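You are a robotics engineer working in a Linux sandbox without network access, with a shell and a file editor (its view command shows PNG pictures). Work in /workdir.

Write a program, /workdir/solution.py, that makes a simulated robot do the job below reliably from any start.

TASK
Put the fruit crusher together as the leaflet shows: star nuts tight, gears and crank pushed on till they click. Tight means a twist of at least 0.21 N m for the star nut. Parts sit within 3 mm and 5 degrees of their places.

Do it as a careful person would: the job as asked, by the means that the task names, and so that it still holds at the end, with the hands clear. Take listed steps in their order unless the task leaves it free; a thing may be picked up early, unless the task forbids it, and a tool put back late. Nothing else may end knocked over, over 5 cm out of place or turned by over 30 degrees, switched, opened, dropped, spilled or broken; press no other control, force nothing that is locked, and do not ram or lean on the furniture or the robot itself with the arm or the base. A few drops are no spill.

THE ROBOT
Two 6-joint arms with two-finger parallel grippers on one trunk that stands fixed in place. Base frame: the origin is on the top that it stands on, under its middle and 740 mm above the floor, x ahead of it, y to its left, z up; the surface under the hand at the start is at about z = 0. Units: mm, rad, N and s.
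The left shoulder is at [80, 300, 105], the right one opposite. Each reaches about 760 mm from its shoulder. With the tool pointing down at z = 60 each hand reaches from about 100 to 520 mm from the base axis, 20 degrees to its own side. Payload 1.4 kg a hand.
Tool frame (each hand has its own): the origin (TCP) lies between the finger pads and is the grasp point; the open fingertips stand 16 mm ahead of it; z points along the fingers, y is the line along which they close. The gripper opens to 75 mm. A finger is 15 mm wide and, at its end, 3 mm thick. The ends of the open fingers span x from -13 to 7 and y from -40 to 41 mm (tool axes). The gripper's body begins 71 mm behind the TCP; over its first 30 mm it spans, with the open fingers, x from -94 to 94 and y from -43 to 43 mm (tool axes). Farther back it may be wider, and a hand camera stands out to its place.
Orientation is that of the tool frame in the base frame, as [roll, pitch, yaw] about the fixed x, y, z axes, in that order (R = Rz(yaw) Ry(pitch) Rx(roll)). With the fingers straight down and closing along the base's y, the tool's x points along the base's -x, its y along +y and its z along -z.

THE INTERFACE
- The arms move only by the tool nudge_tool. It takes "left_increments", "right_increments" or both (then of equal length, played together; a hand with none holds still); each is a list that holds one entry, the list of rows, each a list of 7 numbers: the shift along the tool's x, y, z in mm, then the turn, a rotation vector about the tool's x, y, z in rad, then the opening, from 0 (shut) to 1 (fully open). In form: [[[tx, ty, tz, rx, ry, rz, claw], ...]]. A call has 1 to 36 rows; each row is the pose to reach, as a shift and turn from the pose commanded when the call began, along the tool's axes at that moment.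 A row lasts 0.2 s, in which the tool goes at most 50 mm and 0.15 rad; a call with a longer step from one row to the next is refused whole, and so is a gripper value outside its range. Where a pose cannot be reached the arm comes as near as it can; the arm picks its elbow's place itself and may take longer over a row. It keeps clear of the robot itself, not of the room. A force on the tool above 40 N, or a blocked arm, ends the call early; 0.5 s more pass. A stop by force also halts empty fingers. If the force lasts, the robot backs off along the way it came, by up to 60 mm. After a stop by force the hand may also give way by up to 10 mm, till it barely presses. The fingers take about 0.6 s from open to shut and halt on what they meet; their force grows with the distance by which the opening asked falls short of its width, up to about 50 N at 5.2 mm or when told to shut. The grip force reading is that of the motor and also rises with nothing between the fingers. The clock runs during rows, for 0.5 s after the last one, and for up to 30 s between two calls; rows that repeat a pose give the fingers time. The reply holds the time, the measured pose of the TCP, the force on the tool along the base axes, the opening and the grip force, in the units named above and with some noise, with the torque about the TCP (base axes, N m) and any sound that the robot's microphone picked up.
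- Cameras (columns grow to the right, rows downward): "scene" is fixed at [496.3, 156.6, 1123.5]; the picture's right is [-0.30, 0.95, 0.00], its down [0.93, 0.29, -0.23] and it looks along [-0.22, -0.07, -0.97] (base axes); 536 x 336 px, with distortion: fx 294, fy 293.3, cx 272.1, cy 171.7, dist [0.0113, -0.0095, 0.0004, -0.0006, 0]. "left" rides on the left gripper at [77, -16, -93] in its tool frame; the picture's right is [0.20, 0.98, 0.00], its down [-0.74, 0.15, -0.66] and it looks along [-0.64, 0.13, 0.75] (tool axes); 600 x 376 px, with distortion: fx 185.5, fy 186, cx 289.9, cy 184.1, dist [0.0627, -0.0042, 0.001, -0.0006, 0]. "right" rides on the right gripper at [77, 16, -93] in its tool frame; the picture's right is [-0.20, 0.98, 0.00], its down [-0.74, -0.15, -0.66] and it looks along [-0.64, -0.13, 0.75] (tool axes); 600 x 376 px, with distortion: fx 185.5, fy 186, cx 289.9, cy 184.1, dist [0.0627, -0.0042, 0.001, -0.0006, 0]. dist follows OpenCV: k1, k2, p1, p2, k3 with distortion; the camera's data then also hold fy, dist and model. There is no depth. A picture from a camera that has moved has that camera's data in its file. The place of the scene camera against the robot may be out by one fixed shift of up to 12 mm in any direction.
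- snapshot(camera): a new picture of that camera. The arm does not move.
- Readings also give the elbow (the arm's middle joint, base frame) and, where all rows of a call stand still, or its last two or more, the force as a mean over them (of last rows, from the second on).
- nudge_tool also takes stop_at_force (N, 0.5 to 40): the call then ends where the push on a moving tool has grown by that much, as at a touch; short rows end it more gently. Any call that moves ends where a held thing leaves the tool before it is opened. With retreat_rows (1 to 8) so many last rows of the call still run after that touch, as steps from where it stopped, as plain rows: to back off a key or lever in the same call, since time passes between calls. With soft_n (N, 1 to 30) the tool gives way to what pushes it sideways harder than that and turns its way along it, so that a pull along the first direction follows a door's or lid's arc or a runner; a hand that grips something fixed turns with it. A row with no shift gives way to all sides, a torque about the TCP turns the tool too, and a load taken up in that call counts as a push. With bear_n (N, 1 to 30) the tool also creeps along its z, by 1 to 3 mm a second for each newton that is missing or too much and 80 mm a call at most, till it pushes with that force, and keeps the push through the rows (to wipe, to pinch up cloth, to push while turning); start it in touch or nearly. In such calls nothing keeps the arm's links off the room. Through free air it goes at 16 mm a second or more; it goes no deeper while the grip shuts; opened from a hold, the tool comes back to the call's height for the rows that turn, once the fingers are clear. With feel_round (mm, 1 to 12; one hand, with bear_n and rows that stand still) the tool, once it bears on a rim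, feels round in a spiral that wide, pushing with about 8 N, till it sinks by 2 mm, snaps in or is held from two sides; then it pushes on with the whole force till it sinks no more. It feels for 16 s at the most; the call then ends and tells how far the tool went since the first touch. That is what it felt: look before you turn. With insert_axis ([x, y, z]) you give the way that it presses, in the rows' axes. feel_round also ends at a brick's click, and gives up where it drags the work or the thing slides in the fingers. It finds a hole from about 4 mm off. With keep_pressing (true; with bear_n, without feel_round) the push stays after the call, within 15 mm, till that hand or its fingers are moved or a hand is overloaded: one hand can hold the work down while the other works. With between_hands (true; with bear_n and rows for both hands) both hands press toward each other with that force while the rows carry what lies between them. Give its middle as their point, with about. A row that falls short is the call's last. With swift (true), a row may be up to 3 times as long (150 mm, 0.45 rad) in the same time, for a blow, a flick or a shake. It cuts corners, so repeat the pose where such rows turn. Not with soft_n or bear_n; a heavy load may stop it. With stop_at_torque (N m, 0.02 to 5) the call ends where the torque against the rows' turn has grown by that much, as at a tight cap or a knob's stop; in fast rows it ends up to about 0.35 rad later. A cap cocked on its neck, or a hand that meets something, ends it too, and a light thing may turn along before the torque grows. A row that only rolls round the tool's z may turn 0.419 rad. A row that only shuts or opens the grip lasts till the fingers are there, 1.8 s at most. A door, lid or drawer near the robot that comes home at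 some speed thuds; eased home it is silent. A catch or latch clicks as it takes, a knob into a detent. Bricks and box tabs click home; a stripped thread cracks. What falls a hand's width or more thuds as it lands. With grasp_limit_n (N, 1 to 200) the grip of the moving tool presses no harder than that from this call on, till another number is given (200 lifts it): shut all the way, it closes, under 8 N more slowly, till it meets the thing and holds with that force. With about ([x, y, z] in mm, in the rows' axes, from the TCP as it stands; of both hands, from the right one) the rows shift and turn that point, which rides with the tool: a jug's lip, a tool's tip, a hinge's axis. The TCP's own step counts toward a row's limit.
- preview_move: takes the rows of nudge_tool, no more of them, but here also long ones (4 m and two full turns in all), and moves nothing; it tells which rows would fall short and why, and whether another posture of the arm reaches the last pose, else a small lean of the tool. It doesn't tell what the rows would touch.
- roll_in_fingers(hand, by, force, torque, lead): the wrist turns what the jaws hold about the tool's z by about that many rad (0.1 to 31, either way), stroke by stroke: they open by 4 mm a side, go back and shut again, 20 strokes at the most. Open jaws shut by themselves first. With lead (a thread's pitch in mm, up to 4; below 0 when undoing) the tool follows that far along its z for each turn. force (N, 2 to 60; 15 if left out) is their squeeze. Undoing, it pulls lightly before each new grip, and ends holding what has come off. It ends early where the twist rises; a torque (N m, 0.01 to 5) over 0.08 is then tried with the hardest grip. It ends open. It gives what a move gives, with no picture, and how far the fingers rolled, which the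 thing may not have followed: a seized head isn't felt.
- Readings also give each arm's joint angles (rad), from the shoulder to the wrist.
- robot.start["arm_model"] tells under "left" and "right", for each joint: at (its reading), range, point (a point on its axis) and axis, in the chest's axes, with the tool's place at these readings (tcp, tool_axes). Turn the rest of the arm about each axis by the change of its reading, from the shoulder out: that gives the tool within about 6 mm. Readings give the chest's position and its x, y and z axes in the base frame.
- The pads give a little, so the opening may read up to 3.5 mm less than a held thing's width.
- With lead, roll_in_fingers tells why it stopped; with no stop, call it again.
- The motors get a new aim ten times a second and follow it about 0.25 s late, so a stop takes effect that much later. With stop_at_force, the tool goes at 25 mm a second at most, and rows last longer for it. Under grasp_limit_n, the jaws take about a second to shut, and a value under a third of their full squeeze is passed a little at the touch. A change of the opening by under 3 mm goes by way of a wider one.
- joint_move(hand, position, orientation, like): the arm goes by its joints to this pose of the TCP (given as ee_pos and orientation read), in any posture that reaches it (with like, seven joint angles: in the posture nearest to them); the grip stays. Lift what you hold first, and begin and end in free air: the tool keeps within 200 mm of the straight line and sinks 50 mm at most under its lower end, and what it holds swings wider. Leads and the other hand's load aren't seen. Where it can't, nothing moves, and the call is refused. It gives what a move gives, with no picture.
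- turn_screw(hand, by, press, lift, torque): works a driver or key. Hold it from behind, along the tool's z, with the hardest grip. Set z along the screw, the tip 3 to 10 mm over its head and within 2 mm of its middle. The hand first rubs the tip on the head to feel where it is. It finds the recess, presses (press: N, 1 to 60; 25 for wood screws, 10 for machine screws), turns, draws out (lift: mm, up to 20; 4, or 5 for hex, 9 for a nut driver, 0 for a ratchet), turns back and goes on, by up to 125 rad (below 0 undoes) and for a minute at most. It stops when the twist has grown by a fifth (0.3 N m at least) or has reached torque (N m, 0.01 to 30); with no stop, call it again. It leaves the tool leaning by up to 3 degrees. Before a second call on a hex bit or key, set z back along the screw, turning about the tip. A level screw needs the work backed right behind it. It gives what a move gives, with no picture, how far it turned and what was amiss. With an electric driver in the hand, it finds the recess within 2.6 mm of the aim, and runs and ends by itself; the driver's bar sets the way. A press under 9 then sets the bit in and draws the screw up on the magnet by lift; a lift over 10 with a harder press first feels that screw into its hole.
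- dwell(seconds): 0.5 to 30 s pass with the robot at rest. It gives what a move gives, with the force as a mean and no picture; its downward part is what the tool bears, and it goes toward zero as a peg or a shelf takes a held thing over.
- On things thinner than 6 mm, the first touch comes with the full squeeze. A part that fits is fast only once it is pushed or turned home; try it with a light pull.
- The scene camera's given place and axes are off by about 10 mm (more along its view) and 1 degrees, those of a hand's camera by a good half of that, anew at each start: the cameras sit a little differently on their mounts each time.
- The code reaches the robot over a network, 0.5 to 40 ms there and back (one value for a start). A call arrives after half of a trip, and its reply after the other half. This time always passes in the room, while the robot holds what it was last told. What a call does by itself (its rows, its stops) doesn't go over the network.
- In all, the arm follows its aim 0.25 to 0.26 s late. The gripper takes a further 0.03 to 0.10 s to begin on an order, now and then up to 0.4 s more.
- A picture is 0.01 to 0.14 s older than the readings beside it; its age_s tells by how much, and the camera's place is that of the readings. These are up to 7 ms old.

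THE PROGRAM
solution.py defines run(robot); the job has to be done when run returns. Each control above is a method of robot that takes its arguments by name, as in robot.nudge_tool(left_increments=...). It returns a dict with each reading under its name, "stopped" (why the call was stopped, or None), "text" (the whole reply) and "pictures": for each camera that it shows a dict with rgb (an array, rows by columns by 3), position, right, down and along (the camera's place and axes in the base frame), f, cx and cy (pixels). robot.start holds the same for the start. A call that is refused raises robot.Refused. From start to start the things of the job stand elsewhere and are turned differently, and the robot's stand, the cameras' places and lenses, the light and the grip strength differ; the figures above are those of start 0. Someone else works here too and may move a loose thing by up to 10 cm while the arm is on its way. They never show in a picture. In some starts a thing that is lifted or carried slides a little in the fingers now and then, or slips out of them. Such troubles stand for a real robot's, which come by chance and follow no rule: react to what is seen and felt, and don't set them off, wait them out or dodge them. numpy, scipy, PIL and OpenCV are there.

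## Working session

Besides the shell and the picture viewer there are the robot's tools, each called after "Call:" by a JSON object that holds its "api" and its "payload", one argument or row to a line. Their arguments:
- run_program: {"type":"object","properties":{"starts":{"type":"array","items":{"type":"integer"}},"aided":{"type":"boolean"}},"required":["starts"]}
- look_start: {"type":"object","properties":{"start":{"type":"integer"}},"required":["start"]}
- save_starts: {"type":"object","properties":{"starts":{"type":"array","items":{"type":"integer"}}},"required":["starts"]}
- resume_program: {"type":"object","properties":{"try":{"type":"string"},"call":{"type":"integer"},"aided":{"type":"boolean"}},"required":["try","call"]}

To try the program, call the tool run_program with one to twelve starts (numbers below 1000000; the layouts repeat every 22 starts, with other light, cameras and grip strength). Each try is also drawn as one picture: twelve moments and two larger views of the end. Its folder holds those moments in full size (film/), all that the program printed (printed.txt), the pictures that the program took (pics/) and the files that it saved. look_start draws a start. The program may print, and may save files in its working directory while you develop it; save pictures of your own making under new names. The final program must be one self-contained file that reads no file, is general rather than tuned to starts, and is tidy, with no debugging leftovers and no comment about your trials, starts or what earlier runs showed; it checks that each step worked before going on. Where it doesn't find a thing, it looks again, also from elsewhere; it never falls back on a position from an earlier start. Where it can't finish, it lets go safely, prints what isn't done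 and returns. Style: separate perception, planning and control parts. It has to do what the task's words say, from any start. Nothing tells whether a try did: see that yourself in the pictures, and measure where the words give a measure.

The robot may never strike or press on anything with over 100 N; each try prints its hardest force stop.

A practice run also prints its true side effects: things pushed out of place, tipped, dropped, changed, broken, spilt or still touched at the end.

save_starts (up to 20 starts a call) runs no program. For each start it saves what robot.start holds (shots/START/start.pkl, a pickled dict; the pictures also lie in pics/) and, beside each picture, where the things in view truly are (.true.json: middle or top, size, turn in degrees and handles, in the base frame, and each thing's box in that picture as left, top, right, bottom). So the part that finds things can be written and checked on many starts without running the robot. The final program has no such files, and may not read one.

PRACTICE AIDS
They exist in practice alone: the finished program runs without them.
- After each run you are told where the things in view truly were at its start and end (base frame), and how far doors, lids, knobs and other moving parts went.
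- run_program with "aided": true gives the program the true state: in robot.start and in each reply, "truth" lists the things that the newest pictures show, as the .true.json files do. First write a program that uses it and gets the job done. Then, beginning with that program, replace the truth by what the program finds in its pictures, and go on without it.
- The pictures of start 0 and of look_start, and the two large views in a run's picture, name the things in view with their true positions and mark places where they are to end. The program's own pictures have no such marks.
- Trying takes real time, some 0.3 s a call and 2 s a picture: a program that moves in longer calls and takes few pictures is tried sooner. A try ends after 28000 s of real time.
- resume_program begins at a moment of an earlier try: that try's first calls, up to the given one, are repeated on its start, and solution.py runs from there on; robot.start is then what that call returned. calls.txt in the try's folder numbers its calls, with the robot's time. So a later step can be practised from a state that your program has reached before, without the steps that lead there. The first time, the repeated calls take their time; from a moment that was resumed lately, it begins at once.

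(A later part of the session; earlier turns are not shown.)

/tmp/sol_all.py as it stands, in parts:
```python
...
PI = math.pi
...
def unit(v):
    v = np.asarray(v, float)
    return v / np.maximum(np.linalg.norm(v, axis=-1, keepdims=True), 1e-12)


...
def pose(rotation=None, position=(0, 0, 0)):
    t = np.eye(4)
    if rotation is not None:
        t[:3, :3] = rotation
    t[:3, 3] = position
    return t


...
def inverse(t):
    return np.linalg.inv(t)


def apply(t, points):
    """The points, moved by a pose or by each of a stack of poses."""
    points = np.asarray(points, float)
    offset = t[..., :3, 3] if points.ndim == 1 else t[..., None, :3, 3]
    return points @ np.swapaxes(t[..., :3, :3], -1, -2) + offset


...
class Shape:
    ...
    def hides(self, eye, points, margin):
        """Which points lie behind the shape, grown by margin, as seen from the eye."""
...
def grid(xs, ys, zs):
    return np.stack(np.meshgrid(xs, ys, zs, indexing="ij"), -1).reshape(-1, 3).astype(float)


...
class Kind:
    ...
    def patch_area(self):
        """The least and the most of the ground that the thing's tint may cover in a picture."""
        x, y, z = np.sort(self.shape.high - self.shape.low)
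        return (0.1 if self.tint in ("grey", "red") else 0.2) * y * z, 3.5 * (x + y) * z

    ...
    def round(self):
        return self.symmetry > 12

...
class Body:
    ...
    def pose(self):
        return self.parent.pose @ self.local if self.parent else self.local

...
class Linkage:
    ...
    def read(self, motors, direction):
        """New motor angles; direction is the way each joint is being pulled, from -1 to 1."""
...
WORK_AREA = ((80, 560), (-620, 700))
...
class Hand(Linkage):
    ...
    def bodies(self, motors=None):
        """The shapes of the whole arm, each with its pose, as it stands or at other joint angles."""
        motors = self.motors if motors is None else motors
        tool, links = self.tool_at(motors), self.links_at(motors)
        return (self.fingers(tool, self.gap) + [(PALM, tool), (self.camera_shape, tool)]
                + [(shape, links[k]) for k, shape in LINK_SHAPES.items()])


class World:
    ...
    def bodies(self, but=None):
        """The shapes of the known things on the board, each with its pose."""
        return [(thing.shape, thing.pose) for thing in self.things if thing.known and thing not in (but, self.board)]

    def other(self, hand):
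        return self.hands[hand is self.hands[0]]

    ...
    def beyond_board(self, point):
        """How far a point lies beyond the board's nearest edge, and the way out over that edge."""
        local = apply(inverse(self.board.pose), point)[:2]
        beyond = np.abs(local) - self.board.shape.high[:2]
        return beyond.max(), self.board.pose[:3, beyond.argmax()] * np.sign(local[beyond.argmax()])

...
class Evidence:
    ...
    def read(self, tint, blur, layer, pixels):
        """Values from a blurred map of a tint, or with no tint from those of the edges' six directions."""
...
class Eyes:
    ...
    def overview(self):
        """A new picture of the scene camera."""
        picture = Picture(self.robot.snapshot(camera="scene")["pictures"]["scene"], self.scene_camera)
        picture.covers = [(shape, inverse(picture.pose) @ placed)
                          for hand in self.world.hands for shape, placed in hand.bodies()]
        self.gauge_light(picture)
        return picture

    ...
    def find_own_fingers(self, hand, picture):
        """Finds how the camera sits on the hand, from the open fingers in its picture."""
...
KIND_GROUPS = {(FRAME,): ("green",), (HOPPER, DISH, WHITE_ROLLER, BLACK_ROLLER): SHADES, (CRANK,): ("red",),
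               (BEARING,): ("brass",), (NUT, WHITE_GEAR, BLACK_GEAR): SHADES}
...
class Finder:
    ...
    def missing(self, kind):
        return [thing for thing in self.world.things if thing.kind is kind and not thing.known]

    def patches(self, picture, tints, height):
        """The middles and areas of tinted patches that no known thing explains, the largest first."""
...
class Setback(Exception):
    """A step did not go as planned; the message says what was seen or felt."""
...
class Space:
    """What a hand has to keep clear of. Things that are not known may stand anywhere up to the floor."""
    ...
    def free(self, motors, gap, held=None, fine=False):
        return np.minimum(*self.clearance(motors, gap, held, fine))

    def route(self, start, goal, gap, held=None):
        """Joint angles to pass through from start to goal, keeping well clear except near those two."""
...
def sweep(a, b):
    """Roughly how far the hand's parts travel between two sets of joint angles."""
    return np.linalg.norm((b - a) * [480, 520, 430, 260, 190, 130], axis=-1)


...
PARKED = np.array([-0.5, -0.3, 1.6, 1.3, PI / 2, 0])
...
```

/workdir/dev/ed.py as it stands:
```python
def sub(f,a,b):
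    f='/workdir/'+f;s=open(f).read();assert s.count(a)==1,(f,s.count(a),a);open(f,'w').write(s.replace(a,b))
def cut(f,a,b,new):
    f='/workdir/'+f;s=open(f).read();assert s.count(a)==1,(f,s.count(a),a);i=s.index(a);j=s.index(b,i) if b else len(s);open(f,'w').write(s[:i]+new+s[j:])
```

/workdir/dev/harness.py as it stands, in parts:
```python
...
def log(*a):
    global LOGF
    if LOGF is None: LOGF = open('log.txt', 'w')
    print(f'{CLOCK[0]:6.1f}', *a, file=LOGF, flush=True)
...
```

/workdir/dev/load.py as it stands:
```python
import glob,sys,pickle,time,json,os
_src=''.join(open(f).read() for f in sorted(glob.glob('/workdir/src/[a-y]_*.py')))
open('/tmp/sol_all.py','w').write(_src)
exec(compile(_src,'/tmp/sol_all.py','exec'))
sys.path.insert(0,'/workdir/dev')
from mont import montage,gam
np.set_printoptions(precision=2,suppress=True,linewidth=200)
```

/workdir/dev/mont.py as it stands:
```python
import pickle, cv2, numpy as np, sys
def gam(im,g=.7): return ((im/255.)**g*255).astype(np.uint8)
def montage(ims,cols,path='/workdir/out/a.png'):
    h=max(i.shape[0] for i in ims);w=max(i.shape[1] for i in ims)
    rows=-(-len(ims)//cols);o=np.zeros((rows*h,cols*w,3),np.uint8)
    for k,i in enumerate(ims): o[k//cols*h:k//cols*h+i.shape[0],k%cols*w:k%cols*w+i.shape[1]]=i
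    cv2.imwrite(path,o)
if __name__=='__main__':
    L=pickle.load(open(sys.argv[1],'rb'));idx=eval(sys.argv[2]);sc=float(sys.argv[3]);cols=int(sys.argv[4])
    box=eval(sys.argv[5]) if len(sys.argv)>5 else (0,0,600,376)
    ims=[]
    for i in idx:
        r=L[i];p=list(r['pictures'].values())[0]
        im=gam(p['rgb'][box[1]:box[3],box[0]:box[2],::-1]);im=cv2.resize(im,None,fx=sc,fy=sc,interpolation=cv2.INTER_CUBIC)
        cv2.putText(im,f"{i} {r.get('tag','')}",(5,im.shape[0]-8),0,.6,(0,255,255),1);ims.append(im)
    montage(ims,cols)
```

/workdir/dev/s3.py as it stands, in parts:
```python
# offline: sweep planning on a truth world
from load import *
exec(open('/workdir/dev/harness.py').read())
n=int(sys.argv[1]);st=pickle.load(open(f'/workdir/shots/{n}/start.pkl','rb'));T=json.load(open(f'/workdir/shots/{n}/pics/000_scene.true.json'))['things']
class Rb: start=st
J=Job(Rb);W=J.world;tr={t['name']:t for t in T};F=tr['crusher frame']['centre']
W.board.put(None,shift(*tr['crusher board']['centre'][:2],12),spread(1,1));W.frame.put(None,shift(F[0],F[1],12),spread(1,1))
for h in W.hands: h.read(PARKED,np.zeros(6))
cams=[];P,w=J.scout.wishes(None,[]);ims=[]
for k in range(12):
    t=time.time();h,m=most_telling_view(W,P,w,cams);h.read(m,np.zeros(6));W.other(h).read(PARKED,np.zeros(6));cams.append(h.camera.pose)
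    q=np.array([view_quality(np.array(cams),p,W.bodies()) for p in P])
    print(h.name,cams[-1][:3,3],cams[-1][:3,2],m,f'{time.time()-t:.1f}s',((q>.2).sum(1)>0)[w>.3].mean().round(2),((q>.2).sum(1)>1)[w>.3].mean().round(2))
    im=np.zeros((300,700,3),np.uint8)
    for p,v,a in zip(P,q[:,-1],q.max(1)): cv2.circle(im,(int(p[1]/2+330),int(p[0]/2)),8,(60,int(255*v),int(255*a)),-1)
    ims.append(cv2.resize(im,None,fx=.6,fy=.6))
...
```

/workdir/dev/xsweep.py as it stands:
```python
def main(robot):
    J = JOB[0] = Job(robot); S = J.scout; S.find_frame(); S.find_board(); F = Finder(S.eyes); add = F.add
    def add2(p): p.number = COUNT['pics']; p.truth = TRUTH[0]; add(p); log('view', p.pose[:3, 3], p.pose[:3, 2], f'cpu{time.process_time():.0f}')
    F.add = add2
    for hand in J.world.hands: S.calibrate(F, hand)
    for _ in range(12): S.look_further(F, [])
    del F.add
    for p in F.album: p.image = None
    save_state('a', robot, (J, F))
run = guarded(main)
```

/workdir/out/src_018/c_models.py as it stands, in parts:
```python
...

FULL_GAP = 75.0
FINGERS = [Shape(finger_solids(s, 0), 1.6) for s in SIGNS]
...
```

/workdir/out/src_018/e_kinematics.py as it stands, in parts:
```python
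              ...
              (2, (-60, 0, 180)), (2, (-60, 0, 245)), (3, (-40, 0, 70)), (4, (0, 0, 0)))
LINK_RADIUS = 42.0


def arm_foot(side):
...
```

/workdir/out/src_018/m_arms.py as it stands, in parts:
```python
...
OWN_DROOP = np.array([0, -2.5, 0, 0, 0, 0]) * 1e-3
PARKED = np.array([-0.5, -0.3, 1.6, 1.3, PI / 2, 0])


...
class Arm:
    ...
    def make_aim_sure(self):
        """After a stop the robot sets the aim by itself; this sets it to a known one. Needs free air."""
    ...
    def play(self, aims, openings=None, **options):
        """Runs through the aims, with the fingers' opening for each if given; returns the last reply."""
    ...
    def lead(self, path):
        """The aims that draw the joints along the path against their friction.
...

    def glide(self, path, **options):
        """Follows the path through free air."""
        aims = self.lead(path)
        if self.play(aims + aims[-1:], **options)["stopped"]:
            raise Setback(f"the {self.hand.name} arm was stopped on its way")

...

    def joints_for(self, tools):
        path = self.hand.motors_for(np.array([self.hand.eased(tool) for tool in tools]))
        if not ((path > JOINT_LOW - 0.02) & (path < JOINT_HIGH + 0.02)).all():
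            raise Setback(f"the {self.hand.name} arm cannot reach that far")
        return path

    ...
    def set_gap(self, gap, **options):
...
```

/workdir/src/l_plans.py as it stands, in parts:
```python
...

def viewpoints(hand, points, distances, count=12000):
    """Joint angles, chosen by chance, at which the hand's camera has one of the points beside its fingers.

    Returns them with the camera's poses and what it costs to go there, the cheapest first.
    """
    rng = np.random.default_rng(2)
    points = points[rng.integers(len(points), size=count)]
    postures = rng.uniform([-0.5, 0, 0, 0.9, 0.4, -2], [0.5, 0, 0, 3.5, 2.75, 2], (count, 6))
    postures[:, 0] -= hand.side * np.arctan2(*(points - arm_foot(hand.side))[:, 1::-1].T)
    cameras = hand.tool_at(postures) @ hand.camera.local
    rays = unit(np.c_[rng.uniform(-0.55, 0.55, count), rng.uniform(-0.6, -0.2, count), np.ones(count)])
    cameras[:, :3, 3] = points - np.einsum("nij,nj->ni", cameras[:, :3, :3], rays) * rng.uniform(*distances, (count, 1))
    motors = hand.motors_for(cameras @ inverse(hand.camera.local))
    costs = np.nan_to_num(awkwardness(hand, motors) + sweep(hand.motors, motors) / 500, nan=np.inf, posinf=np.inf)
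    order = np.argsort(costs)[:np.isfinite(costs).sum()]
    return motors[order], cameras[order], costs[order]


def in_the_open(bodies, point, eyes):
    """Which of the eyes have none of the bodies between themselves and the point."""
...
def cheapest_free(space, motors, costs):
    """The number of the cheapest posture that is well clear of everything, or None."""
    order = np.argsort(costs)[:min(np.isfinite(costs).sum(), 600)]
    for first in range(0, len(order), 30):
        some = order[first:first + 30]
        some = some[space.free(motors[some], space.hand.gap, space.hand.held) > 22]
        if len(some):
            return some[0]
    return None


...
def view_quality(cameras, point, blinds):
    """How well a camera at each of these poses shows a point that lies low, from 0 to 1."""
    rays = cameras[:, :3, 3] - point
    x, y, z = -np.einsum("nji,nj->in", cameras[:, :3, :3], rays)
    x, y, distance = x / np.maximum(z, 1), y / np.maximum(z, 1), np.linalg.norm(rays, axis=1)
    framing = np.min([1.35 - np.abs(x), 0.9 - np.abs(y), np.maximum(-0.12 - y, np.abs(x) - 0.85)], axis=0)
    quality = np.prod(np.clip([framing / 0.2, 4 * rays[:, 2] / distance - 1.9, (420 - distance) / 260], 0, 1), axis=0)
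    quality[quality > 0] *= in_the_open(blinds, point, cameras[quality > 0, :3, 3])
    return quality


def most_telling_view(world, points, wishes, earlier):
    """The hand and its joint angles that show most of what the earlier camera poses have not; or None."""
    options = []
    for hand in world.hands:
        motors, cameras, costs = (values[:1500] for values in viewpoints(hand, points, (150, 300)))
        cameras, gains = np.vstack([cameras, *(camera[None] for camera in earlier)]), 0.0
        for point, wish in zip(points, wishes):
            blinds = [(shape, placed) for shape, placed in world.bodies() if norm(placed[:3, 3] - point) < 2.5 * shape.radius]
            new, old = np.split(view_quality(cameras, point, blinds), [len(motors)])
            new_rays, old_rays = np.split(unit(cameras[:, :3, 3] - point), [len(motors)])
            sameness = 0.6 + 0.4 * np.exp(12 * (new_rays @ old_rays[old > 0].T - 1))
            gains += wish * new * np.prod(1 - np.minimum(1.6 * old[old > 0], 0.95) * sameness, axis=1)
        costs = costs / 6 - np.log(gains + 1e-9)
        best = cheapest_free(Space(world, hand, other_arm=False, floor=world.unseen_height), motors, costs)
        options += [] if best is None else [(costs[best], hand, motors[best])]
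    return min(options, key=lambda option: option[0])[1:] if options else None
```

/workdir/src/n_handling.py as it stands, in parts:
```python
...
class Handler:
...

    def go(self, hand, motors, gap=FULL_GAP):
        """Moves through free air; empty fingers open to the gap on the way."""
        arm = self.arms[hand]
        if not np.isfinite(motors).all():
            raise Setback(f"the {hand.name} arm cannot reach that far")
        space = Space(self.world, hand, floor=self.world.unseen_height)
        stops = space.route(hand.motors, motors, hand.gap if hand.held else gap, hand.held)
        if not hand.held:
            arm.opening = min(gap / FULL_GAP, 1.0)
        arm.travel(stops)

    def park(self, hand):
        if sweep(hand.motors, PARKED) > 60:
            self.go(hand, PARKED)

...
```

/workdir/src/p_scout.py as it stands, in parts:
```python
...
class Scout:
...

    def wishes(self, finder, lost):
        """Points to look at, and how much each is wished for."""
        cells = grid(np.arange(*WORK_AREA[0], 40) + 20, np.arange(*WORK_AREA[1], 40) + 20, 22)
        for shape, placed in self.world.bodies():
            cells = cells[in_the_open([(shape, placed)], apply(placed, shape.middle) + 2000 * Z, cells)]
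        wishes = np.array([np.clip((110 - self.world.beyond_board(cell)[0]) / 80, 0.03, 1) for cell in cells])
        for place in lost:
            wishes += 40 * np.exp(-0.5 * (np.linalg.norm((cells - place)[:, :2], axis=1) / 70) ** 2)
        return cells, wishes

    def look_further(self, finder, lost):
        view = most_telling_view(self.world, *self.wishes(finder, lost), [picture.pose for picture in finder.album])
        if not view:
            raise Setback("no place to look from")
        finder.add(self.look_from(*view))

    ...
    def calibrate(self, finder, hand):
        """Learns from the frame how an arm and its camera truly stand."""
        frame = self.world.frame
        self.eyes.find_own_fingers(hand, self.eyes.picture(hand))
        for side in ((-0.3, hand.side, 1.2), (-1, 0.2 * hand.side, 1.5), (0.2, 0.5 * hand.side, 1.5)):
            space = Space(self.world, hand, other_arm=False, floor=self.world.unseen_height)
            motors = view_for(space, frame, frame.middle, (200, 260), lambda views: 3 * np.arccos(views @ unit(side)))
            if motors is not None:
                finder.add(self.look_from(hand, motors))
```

View /workdir/out/a.png

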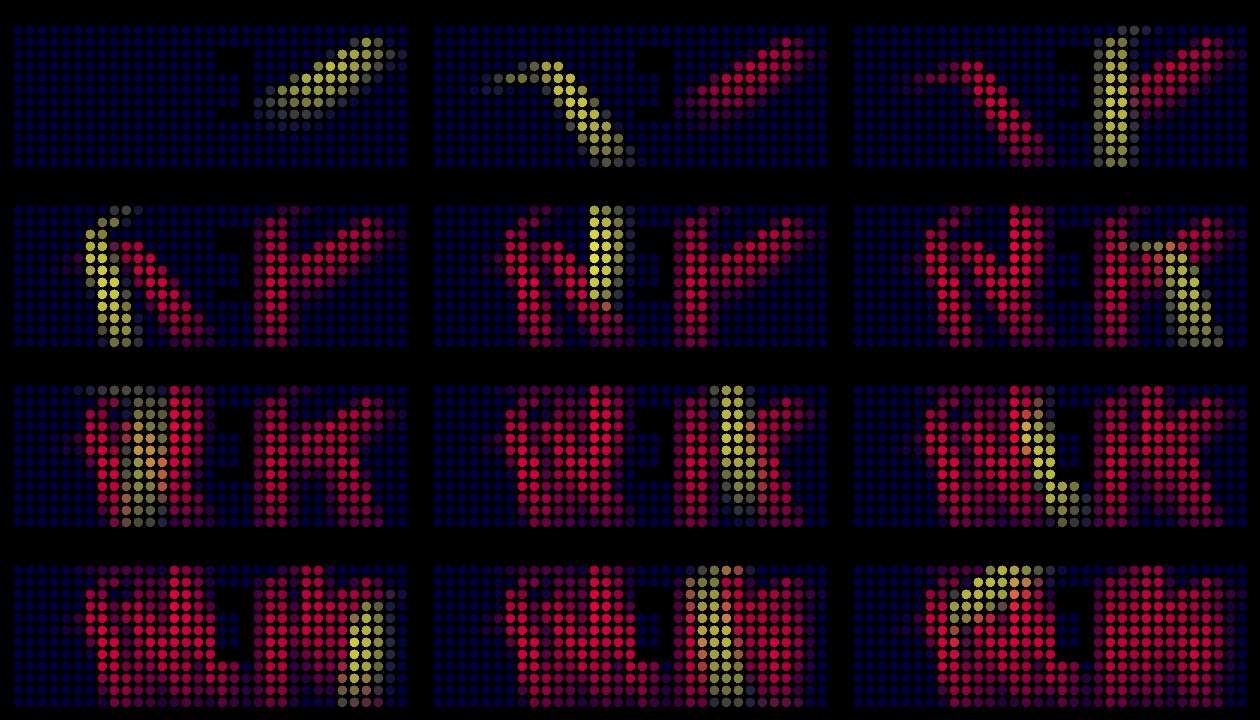

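```bash
cd /workdir/dev; export OMP_NUM_THREADS=1 OPENBLAS_NUM_THREADS=1; cat > s4.py <<'E'
from load import *
W=World()
for h in W.hands[:1]:
  for gap in (75,0):
    h.read(PARKED,np.zeros(6));h.gap=gap
    xs=np.arange(-1.4,1.41,.05);ys=np.arange(-.4,.91,.1)
    P=apply(h.camera.pose,grid(xs,ys,1)*250);hid=np.zeros(len(P),bool)
    for s,T in h.bodies()[:3]:
        b=inverse(T);hid|=s.hides(apply(b,h.camera.pose[:3,3]),apply(b,P),1.)
    for y,r in zip(ys,hid.reshape(len(xs),-1).T): print(f'{y:5.2f}',''.join('#' if v else '|' if abs(x)%.5<.01 or abs(x)%.5>.49 else '.' for x,v in zip(xs,r)))
E
python s4.py
```

```text
-0.40 ........|.........|.........|.........|.........|........
-0.30 ........|.........|.........|.........|.........|........
-0.20 ........|.........|.........|.........|.........|........
-0.10 ........|.........|..##.....|.........|.........|........
-0.00 ........|.........#####.....|....###..|.........|........
 0.10 ........|......#######......|....####.|.........|........
 0.20 ........|....#########......|....######.........|........
 0.30 ........|.###########.......|....########.......|........
 0.40 ........#############.......|....##########.....|........
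 0.50 ......####################..|....###########....|........
 0.60 .......#######################################..|........
 0.70 ........|.####################################..|........
 0.80 ........|..################################.....|........
 0.90 ........|###################################....|........
-0.40 ........|.........|.........|.........|.........|........
-0.30 ........|.........|.........|.........|.........|........
-0.20 ........|.........|.........|.........|.........|........
-0.10 ........|.........|.........#.........|.........|........
-0.00 ........|.........|........###........|.........|........
 0.10 ........|.........|......######.......|.........|........
 0.20 ........|.........|.....#########.....|.........|........
 0.30 ........|.........|...############....|.........|........
 0.40 ........|.........|..##############...|.........|........
 0.50 ........|.......#####################.|.........|........
 0.60 ........|....###########################........|........
 0.70 ........|...##############################......|........
 0.80 ........|..################################.....|........
 0.90 ........|###################################....|........
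```

```bash
cd /workdir/dev; export OMP_NUM_THREADS=1 OPENBLAS_NUM_THREADS=1; cat > /tmp/e.py <<'E'
import sys; sys.path.insert(0,'/workdir/dev')
from ed import *
sub('src/l_plans.py','''def viewpoints(hand''','''def framing(x, y):
    """How far inside a hand's picture, and how far beside its shut fingers, the ray x, y, 1 lies."""
    return np.min([1.35 - np.abs(x), 0.9 - np.abs(y), 0.7 * (np.abs(x) - y - 0.1)], axis=0)


def viewpoints(hand''')
sub('src/l_plans.py','''    rays = unit(np.c_[rng.uniform(-0.55, 0.55, count), rng.uniform(-0.6, -0.2, count), np.ones(count)])
''','''    rays = rng.uniform([-0.75, -0.9, 1], [0.75, 0.9, 1], (10 * count, 3))
    rays = unit(rays[framing(*rays.T[:2]) > 0.22][:count])
''')
sub('src/l_plans.py','''    framing = np.min([1.35 - np.abs(x), 0.9 - np.abs(y), np.maximum(-0.12 - y, np.abs(x) - 0.85)], axis=0)
    quality = np.prod(np.clip([framing / 0.2, ''','''    quality = np.prod(np.clip([5 * framing(x, y), ''')
sub('src/l_plans.py','space.free(motors[some], space.hand.gap, space.hand.held) > 22','space.free(motors[some], space.hand.gap if space.hand.held else SHUT, space.hand.held) > 22')
sub('src/c_models.py','FULL_GAP = 75.0','FULL_GAP, SHUT = 75.0, 3.0')
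cut('src/n_handling.py','    def go(self','    def park(','''    def go(self, hand, motors, gap=SHUT):
        """Moves through free air; empty fingers go to the gap on the way."""
        arm = self.arms[hand]
        if not np.isfinite(motors).all():
            raise Setback(f"the {hand.name} arm cannot reach that far")
        space = Space(self.world, hand, floor=self.world.unseen_height)
        stops = space.route(hand.motors, motors, hand.gap if hand.held else max(gap, hand.gap), hand.held)
        arm.travel(stops, arm.opening if hand.held else min(gap / FULL_GAP, 1.0))

''')
cut('src/m_arms.py','    def glide(self','    def joints_for(','''    def glide(self, path, openings=None):
        """Follows the path through free air."""
        aims = self.lead(path)
        if self.play(aims + aims[-1:], openings and openings + openings[-1:])["stopped"]:
            raise Setback(f"the {self.hand.name} arm was stopped on its way")

    def travel(self, stops, opening):
        """Goes through the stops by its joints, easing into the last; the fingers move once it is well on its way."""
        self.make_aim_sure()
        path, self.trim = [self.hand.motors], np.zeros(6)
        for stop in stops:
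            path += list(np.linspace(path[-1], stop, int(sweep(path[-1], stop) / (40 if self.hand.held else 55)) + 2)[1:])
        path = path[1:-1] + [path[-2] + share * (path[-1] - path[-2]) for share in (0.7, 0.92, 1.0)]
        waiting = min(3, len(path) - 1)
        self.glide(path, [self.opening] * waiting + [opening] * (len(path) - waiting))

''')
cut('src/p_scout.py','    def wishes(self','    def look_further(','''    def hints(self, finder):
        """Where the scene camera shows something that is tinted like a missing thing."""
        picture = self.eyes.overview()
        return [spot for kinds, tints in KIND_GROUPS.items() for spot, area in finder.patches(picture, tints, 22.0)
                if any(finder.missing(kind) and kind.patch_area[0] < area < kind.patch_area[1] for kind in kinds)]

    def wishes(self, finder, hints):
        """Points to look at, and how much each is wished for."""
        cells = grid(np.arange(*WORK_AREA[0], 40) + 20, np.arange(*WORK_AREA[1], 40) + 20, 22)
        for shape, placed in self.world.bodies():
            cells = cells[in_the_open([(shape, placed)], apply(placed, shape.middle) + 2000 * Z, cells)]
        points = np.vstack([cells, *hints])
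        wishes = np.array([np.clip((110 - self.world.beyond_board(point)[0]) / 80, 0.03, 1) for point in points])
        wishes[len(cells):] *= 15
        return points, wishes

''')
sub('src/p_scout.py','''    def look_further(self, finder, lost):
        view = most_telling_view(self.world, *self.wishes(finder, lost),''','''    def look_further(self, finder, hints):
        view = most_telling_view(self.world, *self.wishes(finder, hints),''')
sub('src/p_scout.py','''        self.eyes.find_own_fingers(hand, self.eyes.picture(hand))
''','''        self.handler.arms[hand].set_gap(FULL_GAP)
        self.eyes.find_own_fingers(hand, self.eyes.picture(hand))
''')
sub('dev/xsweep.py','''    for hand in J.world.hands: S.calibrate(F, hand)
    for _ in range(12): S.look_further(F, [])''','''    hints = S.hints(F); log('hints', np.array(hints)[:, :2].round().tolist())
    for hand in J.world.hands: S.calibrate(F, hand)
    for _ in range(11): S.look_further(F, hints)''')
E
python /tmp/e.py; python s3.py 13
```

```text
left [314.1 378.1 255.3] [-0.4  0.1 -0.9] [-0.8 -0.4  2.2  1.2  1.2  1.8] 0.6s 0.2 0.0
right [318.1 -59.3 238.8] [ 0.3 -0.3 -0.9] [0.4 0.4 1.4 1.4 1.3 1. ] 0.6s 0.4 0.0
right [ 325.8 -324.1  243.7] [ 0.1 -0.2 -1. ] [-0.6  0.2  1.8  1.3  1.1  0.8] 0.6s 0.52 0.03
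left [229.6 286.6 234.2] [ 0.3  0.1 -0.9] [-0.7 -0.2  2.2  1.2  0.9  0.7] 0.7s 0.6 0.11
left [281.3 485.7 229.4] [ 0.3  0.3 -0.9] [-1.1  0.4  1.6  1.2  0.9  0.6] 0.7s 0.68 0.18
right [ 284.1 -208.6  228.8] [ 0.1  0.7 -0.7] [ 0.8  0.   1.8  1.2  1.7 -1. ] 0.7s 0.75 0.27
left [100.3 430.3 220.5] [ 0.7  0.2 -0.7] [-0.4 -0.5  2.3  1.1  2.  -0.9] 0.6s 0.77 0.34
right [146.6 -59.7 236.9] [ 0.4  0.1 -0.9] [ 0.7 -0.1  2.1  1.   1.   1.1] 0.6s 0.82 0.4
left [378.6 354.6 277.1] [ 0.7 -0.1 -0.7] [ 0.1  0.4  1.1  1.4  2.  -0.8] 0.7s 0.89 0.47
right [ 401.5 -209.2  236.9] [ 0.2 -0.6 -0.8] [-0.1  0.1  1.8  0.9  1.4  1.4] 0.6s 0.91 0.56
left [422.4 205.  251.4] [ 0.2  0.1 -1. ] [-0.1  0.2  1.8  0.9  0.9  1.4] 0.5s 0.93 0.6
left [354.4  85.  254.1] [ 0.1 -0.6 -0.8] [ 1.   0.4  1.3  1.2  2.  -1.2] 0.7s 0.94 0.66
```

View /workdir/out/a.png

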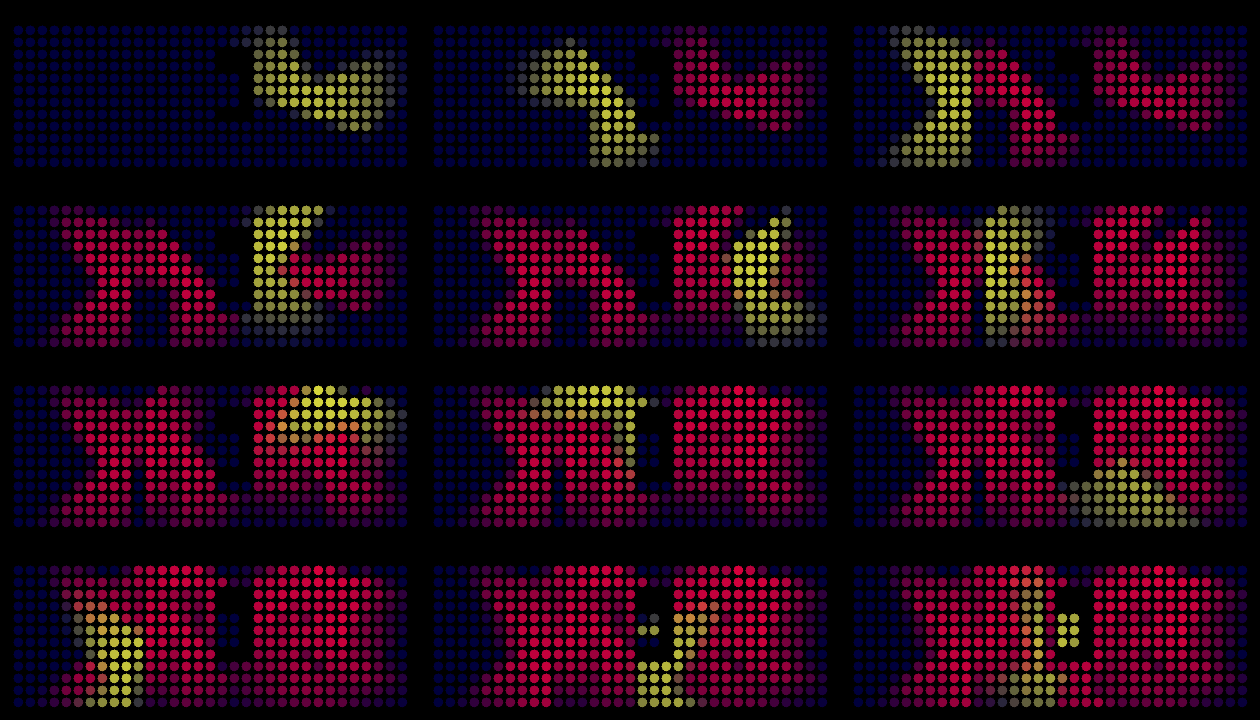

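```bash
cd /workdir/dev; export OMP_NUM_THREADS=1 OPENBLAS_NUM_THREADS=1; cat > /tmp/e.py <<'E'
import sys; sys.path.insert(0,'/workdir/dev')
from ed import *
sub('src/l_plans.py','''        costs = costs / 6 - np.log(gains + 1e-9)''','''        costs = (costs + sweep(world.other(hand).motors, PARKED) / 150) / 6 - np.log(gains + 1e-9)''')
sub('src/m_arms.py','''PARKED = np.array([-0.5, -0.3, 1.6, 1.3, PI / 2, 0])
''','')
sub('src/e_kinematics.py','''LINK_RADIUS = 42.0
''','''LINK_RADIUS = 42.0
PARKED = np.array([-0.5, -0.3, 1.6, 1.3, PI / 2, 0])
''')
E
python /tmp/e.py; python build.py xsweep.py; python mock.py 13; grep -v "frame e\|board e" /tmp/mock/log.txt | tail -22
```

```text
clock 95 cpu 9 {'calls': 49, 'pics': 22}
   7.8 hints [[357.0, 489.0], [285.0, -293.0], [268.0, -25.0], [323.0, 311.0], [238.0, 318.0], [100.0, -239.0], [517.0, 120.0], [342.0, -276.0], [389.0, -76.0], [323.0, 311.0], [238.0, 318.0], [100.0, -239.0], [517.0, 120.0], [431.0, 283.0], [189.0, 461.0], [508.0, 230.0]]
  12.4 view [273.9 264.2 215.3] [ 0.6 -0.3 -0.7] cpu1
  15.1 view [206.4 150.9 249.6] [ 0.7 -0.4 -0.6] cpu2
  17.4 view [323.2 163.  265.7] [ 0.5 -0.1 -0.9] cpu2
  26.1 view [265.1 -18.4 230.1] [ 0.7  0.3 -0.7] cpu2
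  28.4 view [199.  120.3 236.1] [ 0.8  0.3 -0.6] cpu2
  31.7 view [354.   60.6 277.3] [ 0.4  0.1 -0.9] cpu2
  39.7 view [ 168.6 -242.9  224.3] [ 0.4  0.4 -0.8] cpu3
  47.0 view [332.1 229.2 163.7] [-0.7  0.6 -0.3] cpu4
  52.3 view [439.1 -77.  218.4] [-0.4  0.5 -0.8] cpu4
  62.1 view [ 345.8 -229.8  236.6] [ 0.1 -0.4 -0.9] cpu5
  69.5 view [259.6 458.5 232.9] [ 0.4 -0.1 -0.9] cpu6
  73.6 view [353.  235.8 207. ] [ 0.6  0.5 -0.6] cpu6
  76.9 view [120.6 372.  214.2] [ 0.8  0.  -0.6] cpu7
  82.4 view [325.2 336.5 255.3] [-0.2 -0.  -1. ] cpu8
  86.7 view [208.7 -31.6 273.8] [ 0.2 -0.1 -1. ] cpu9
  90.8 view [  36.4 -182.2  195.3] [ 0.8 -0.5 -0.2] cpu9
  95.1 view [396.4 108.7 217.2] [ 0.9 -0.3 -0.4] cpu10
  95.1 STATE a call 49
```

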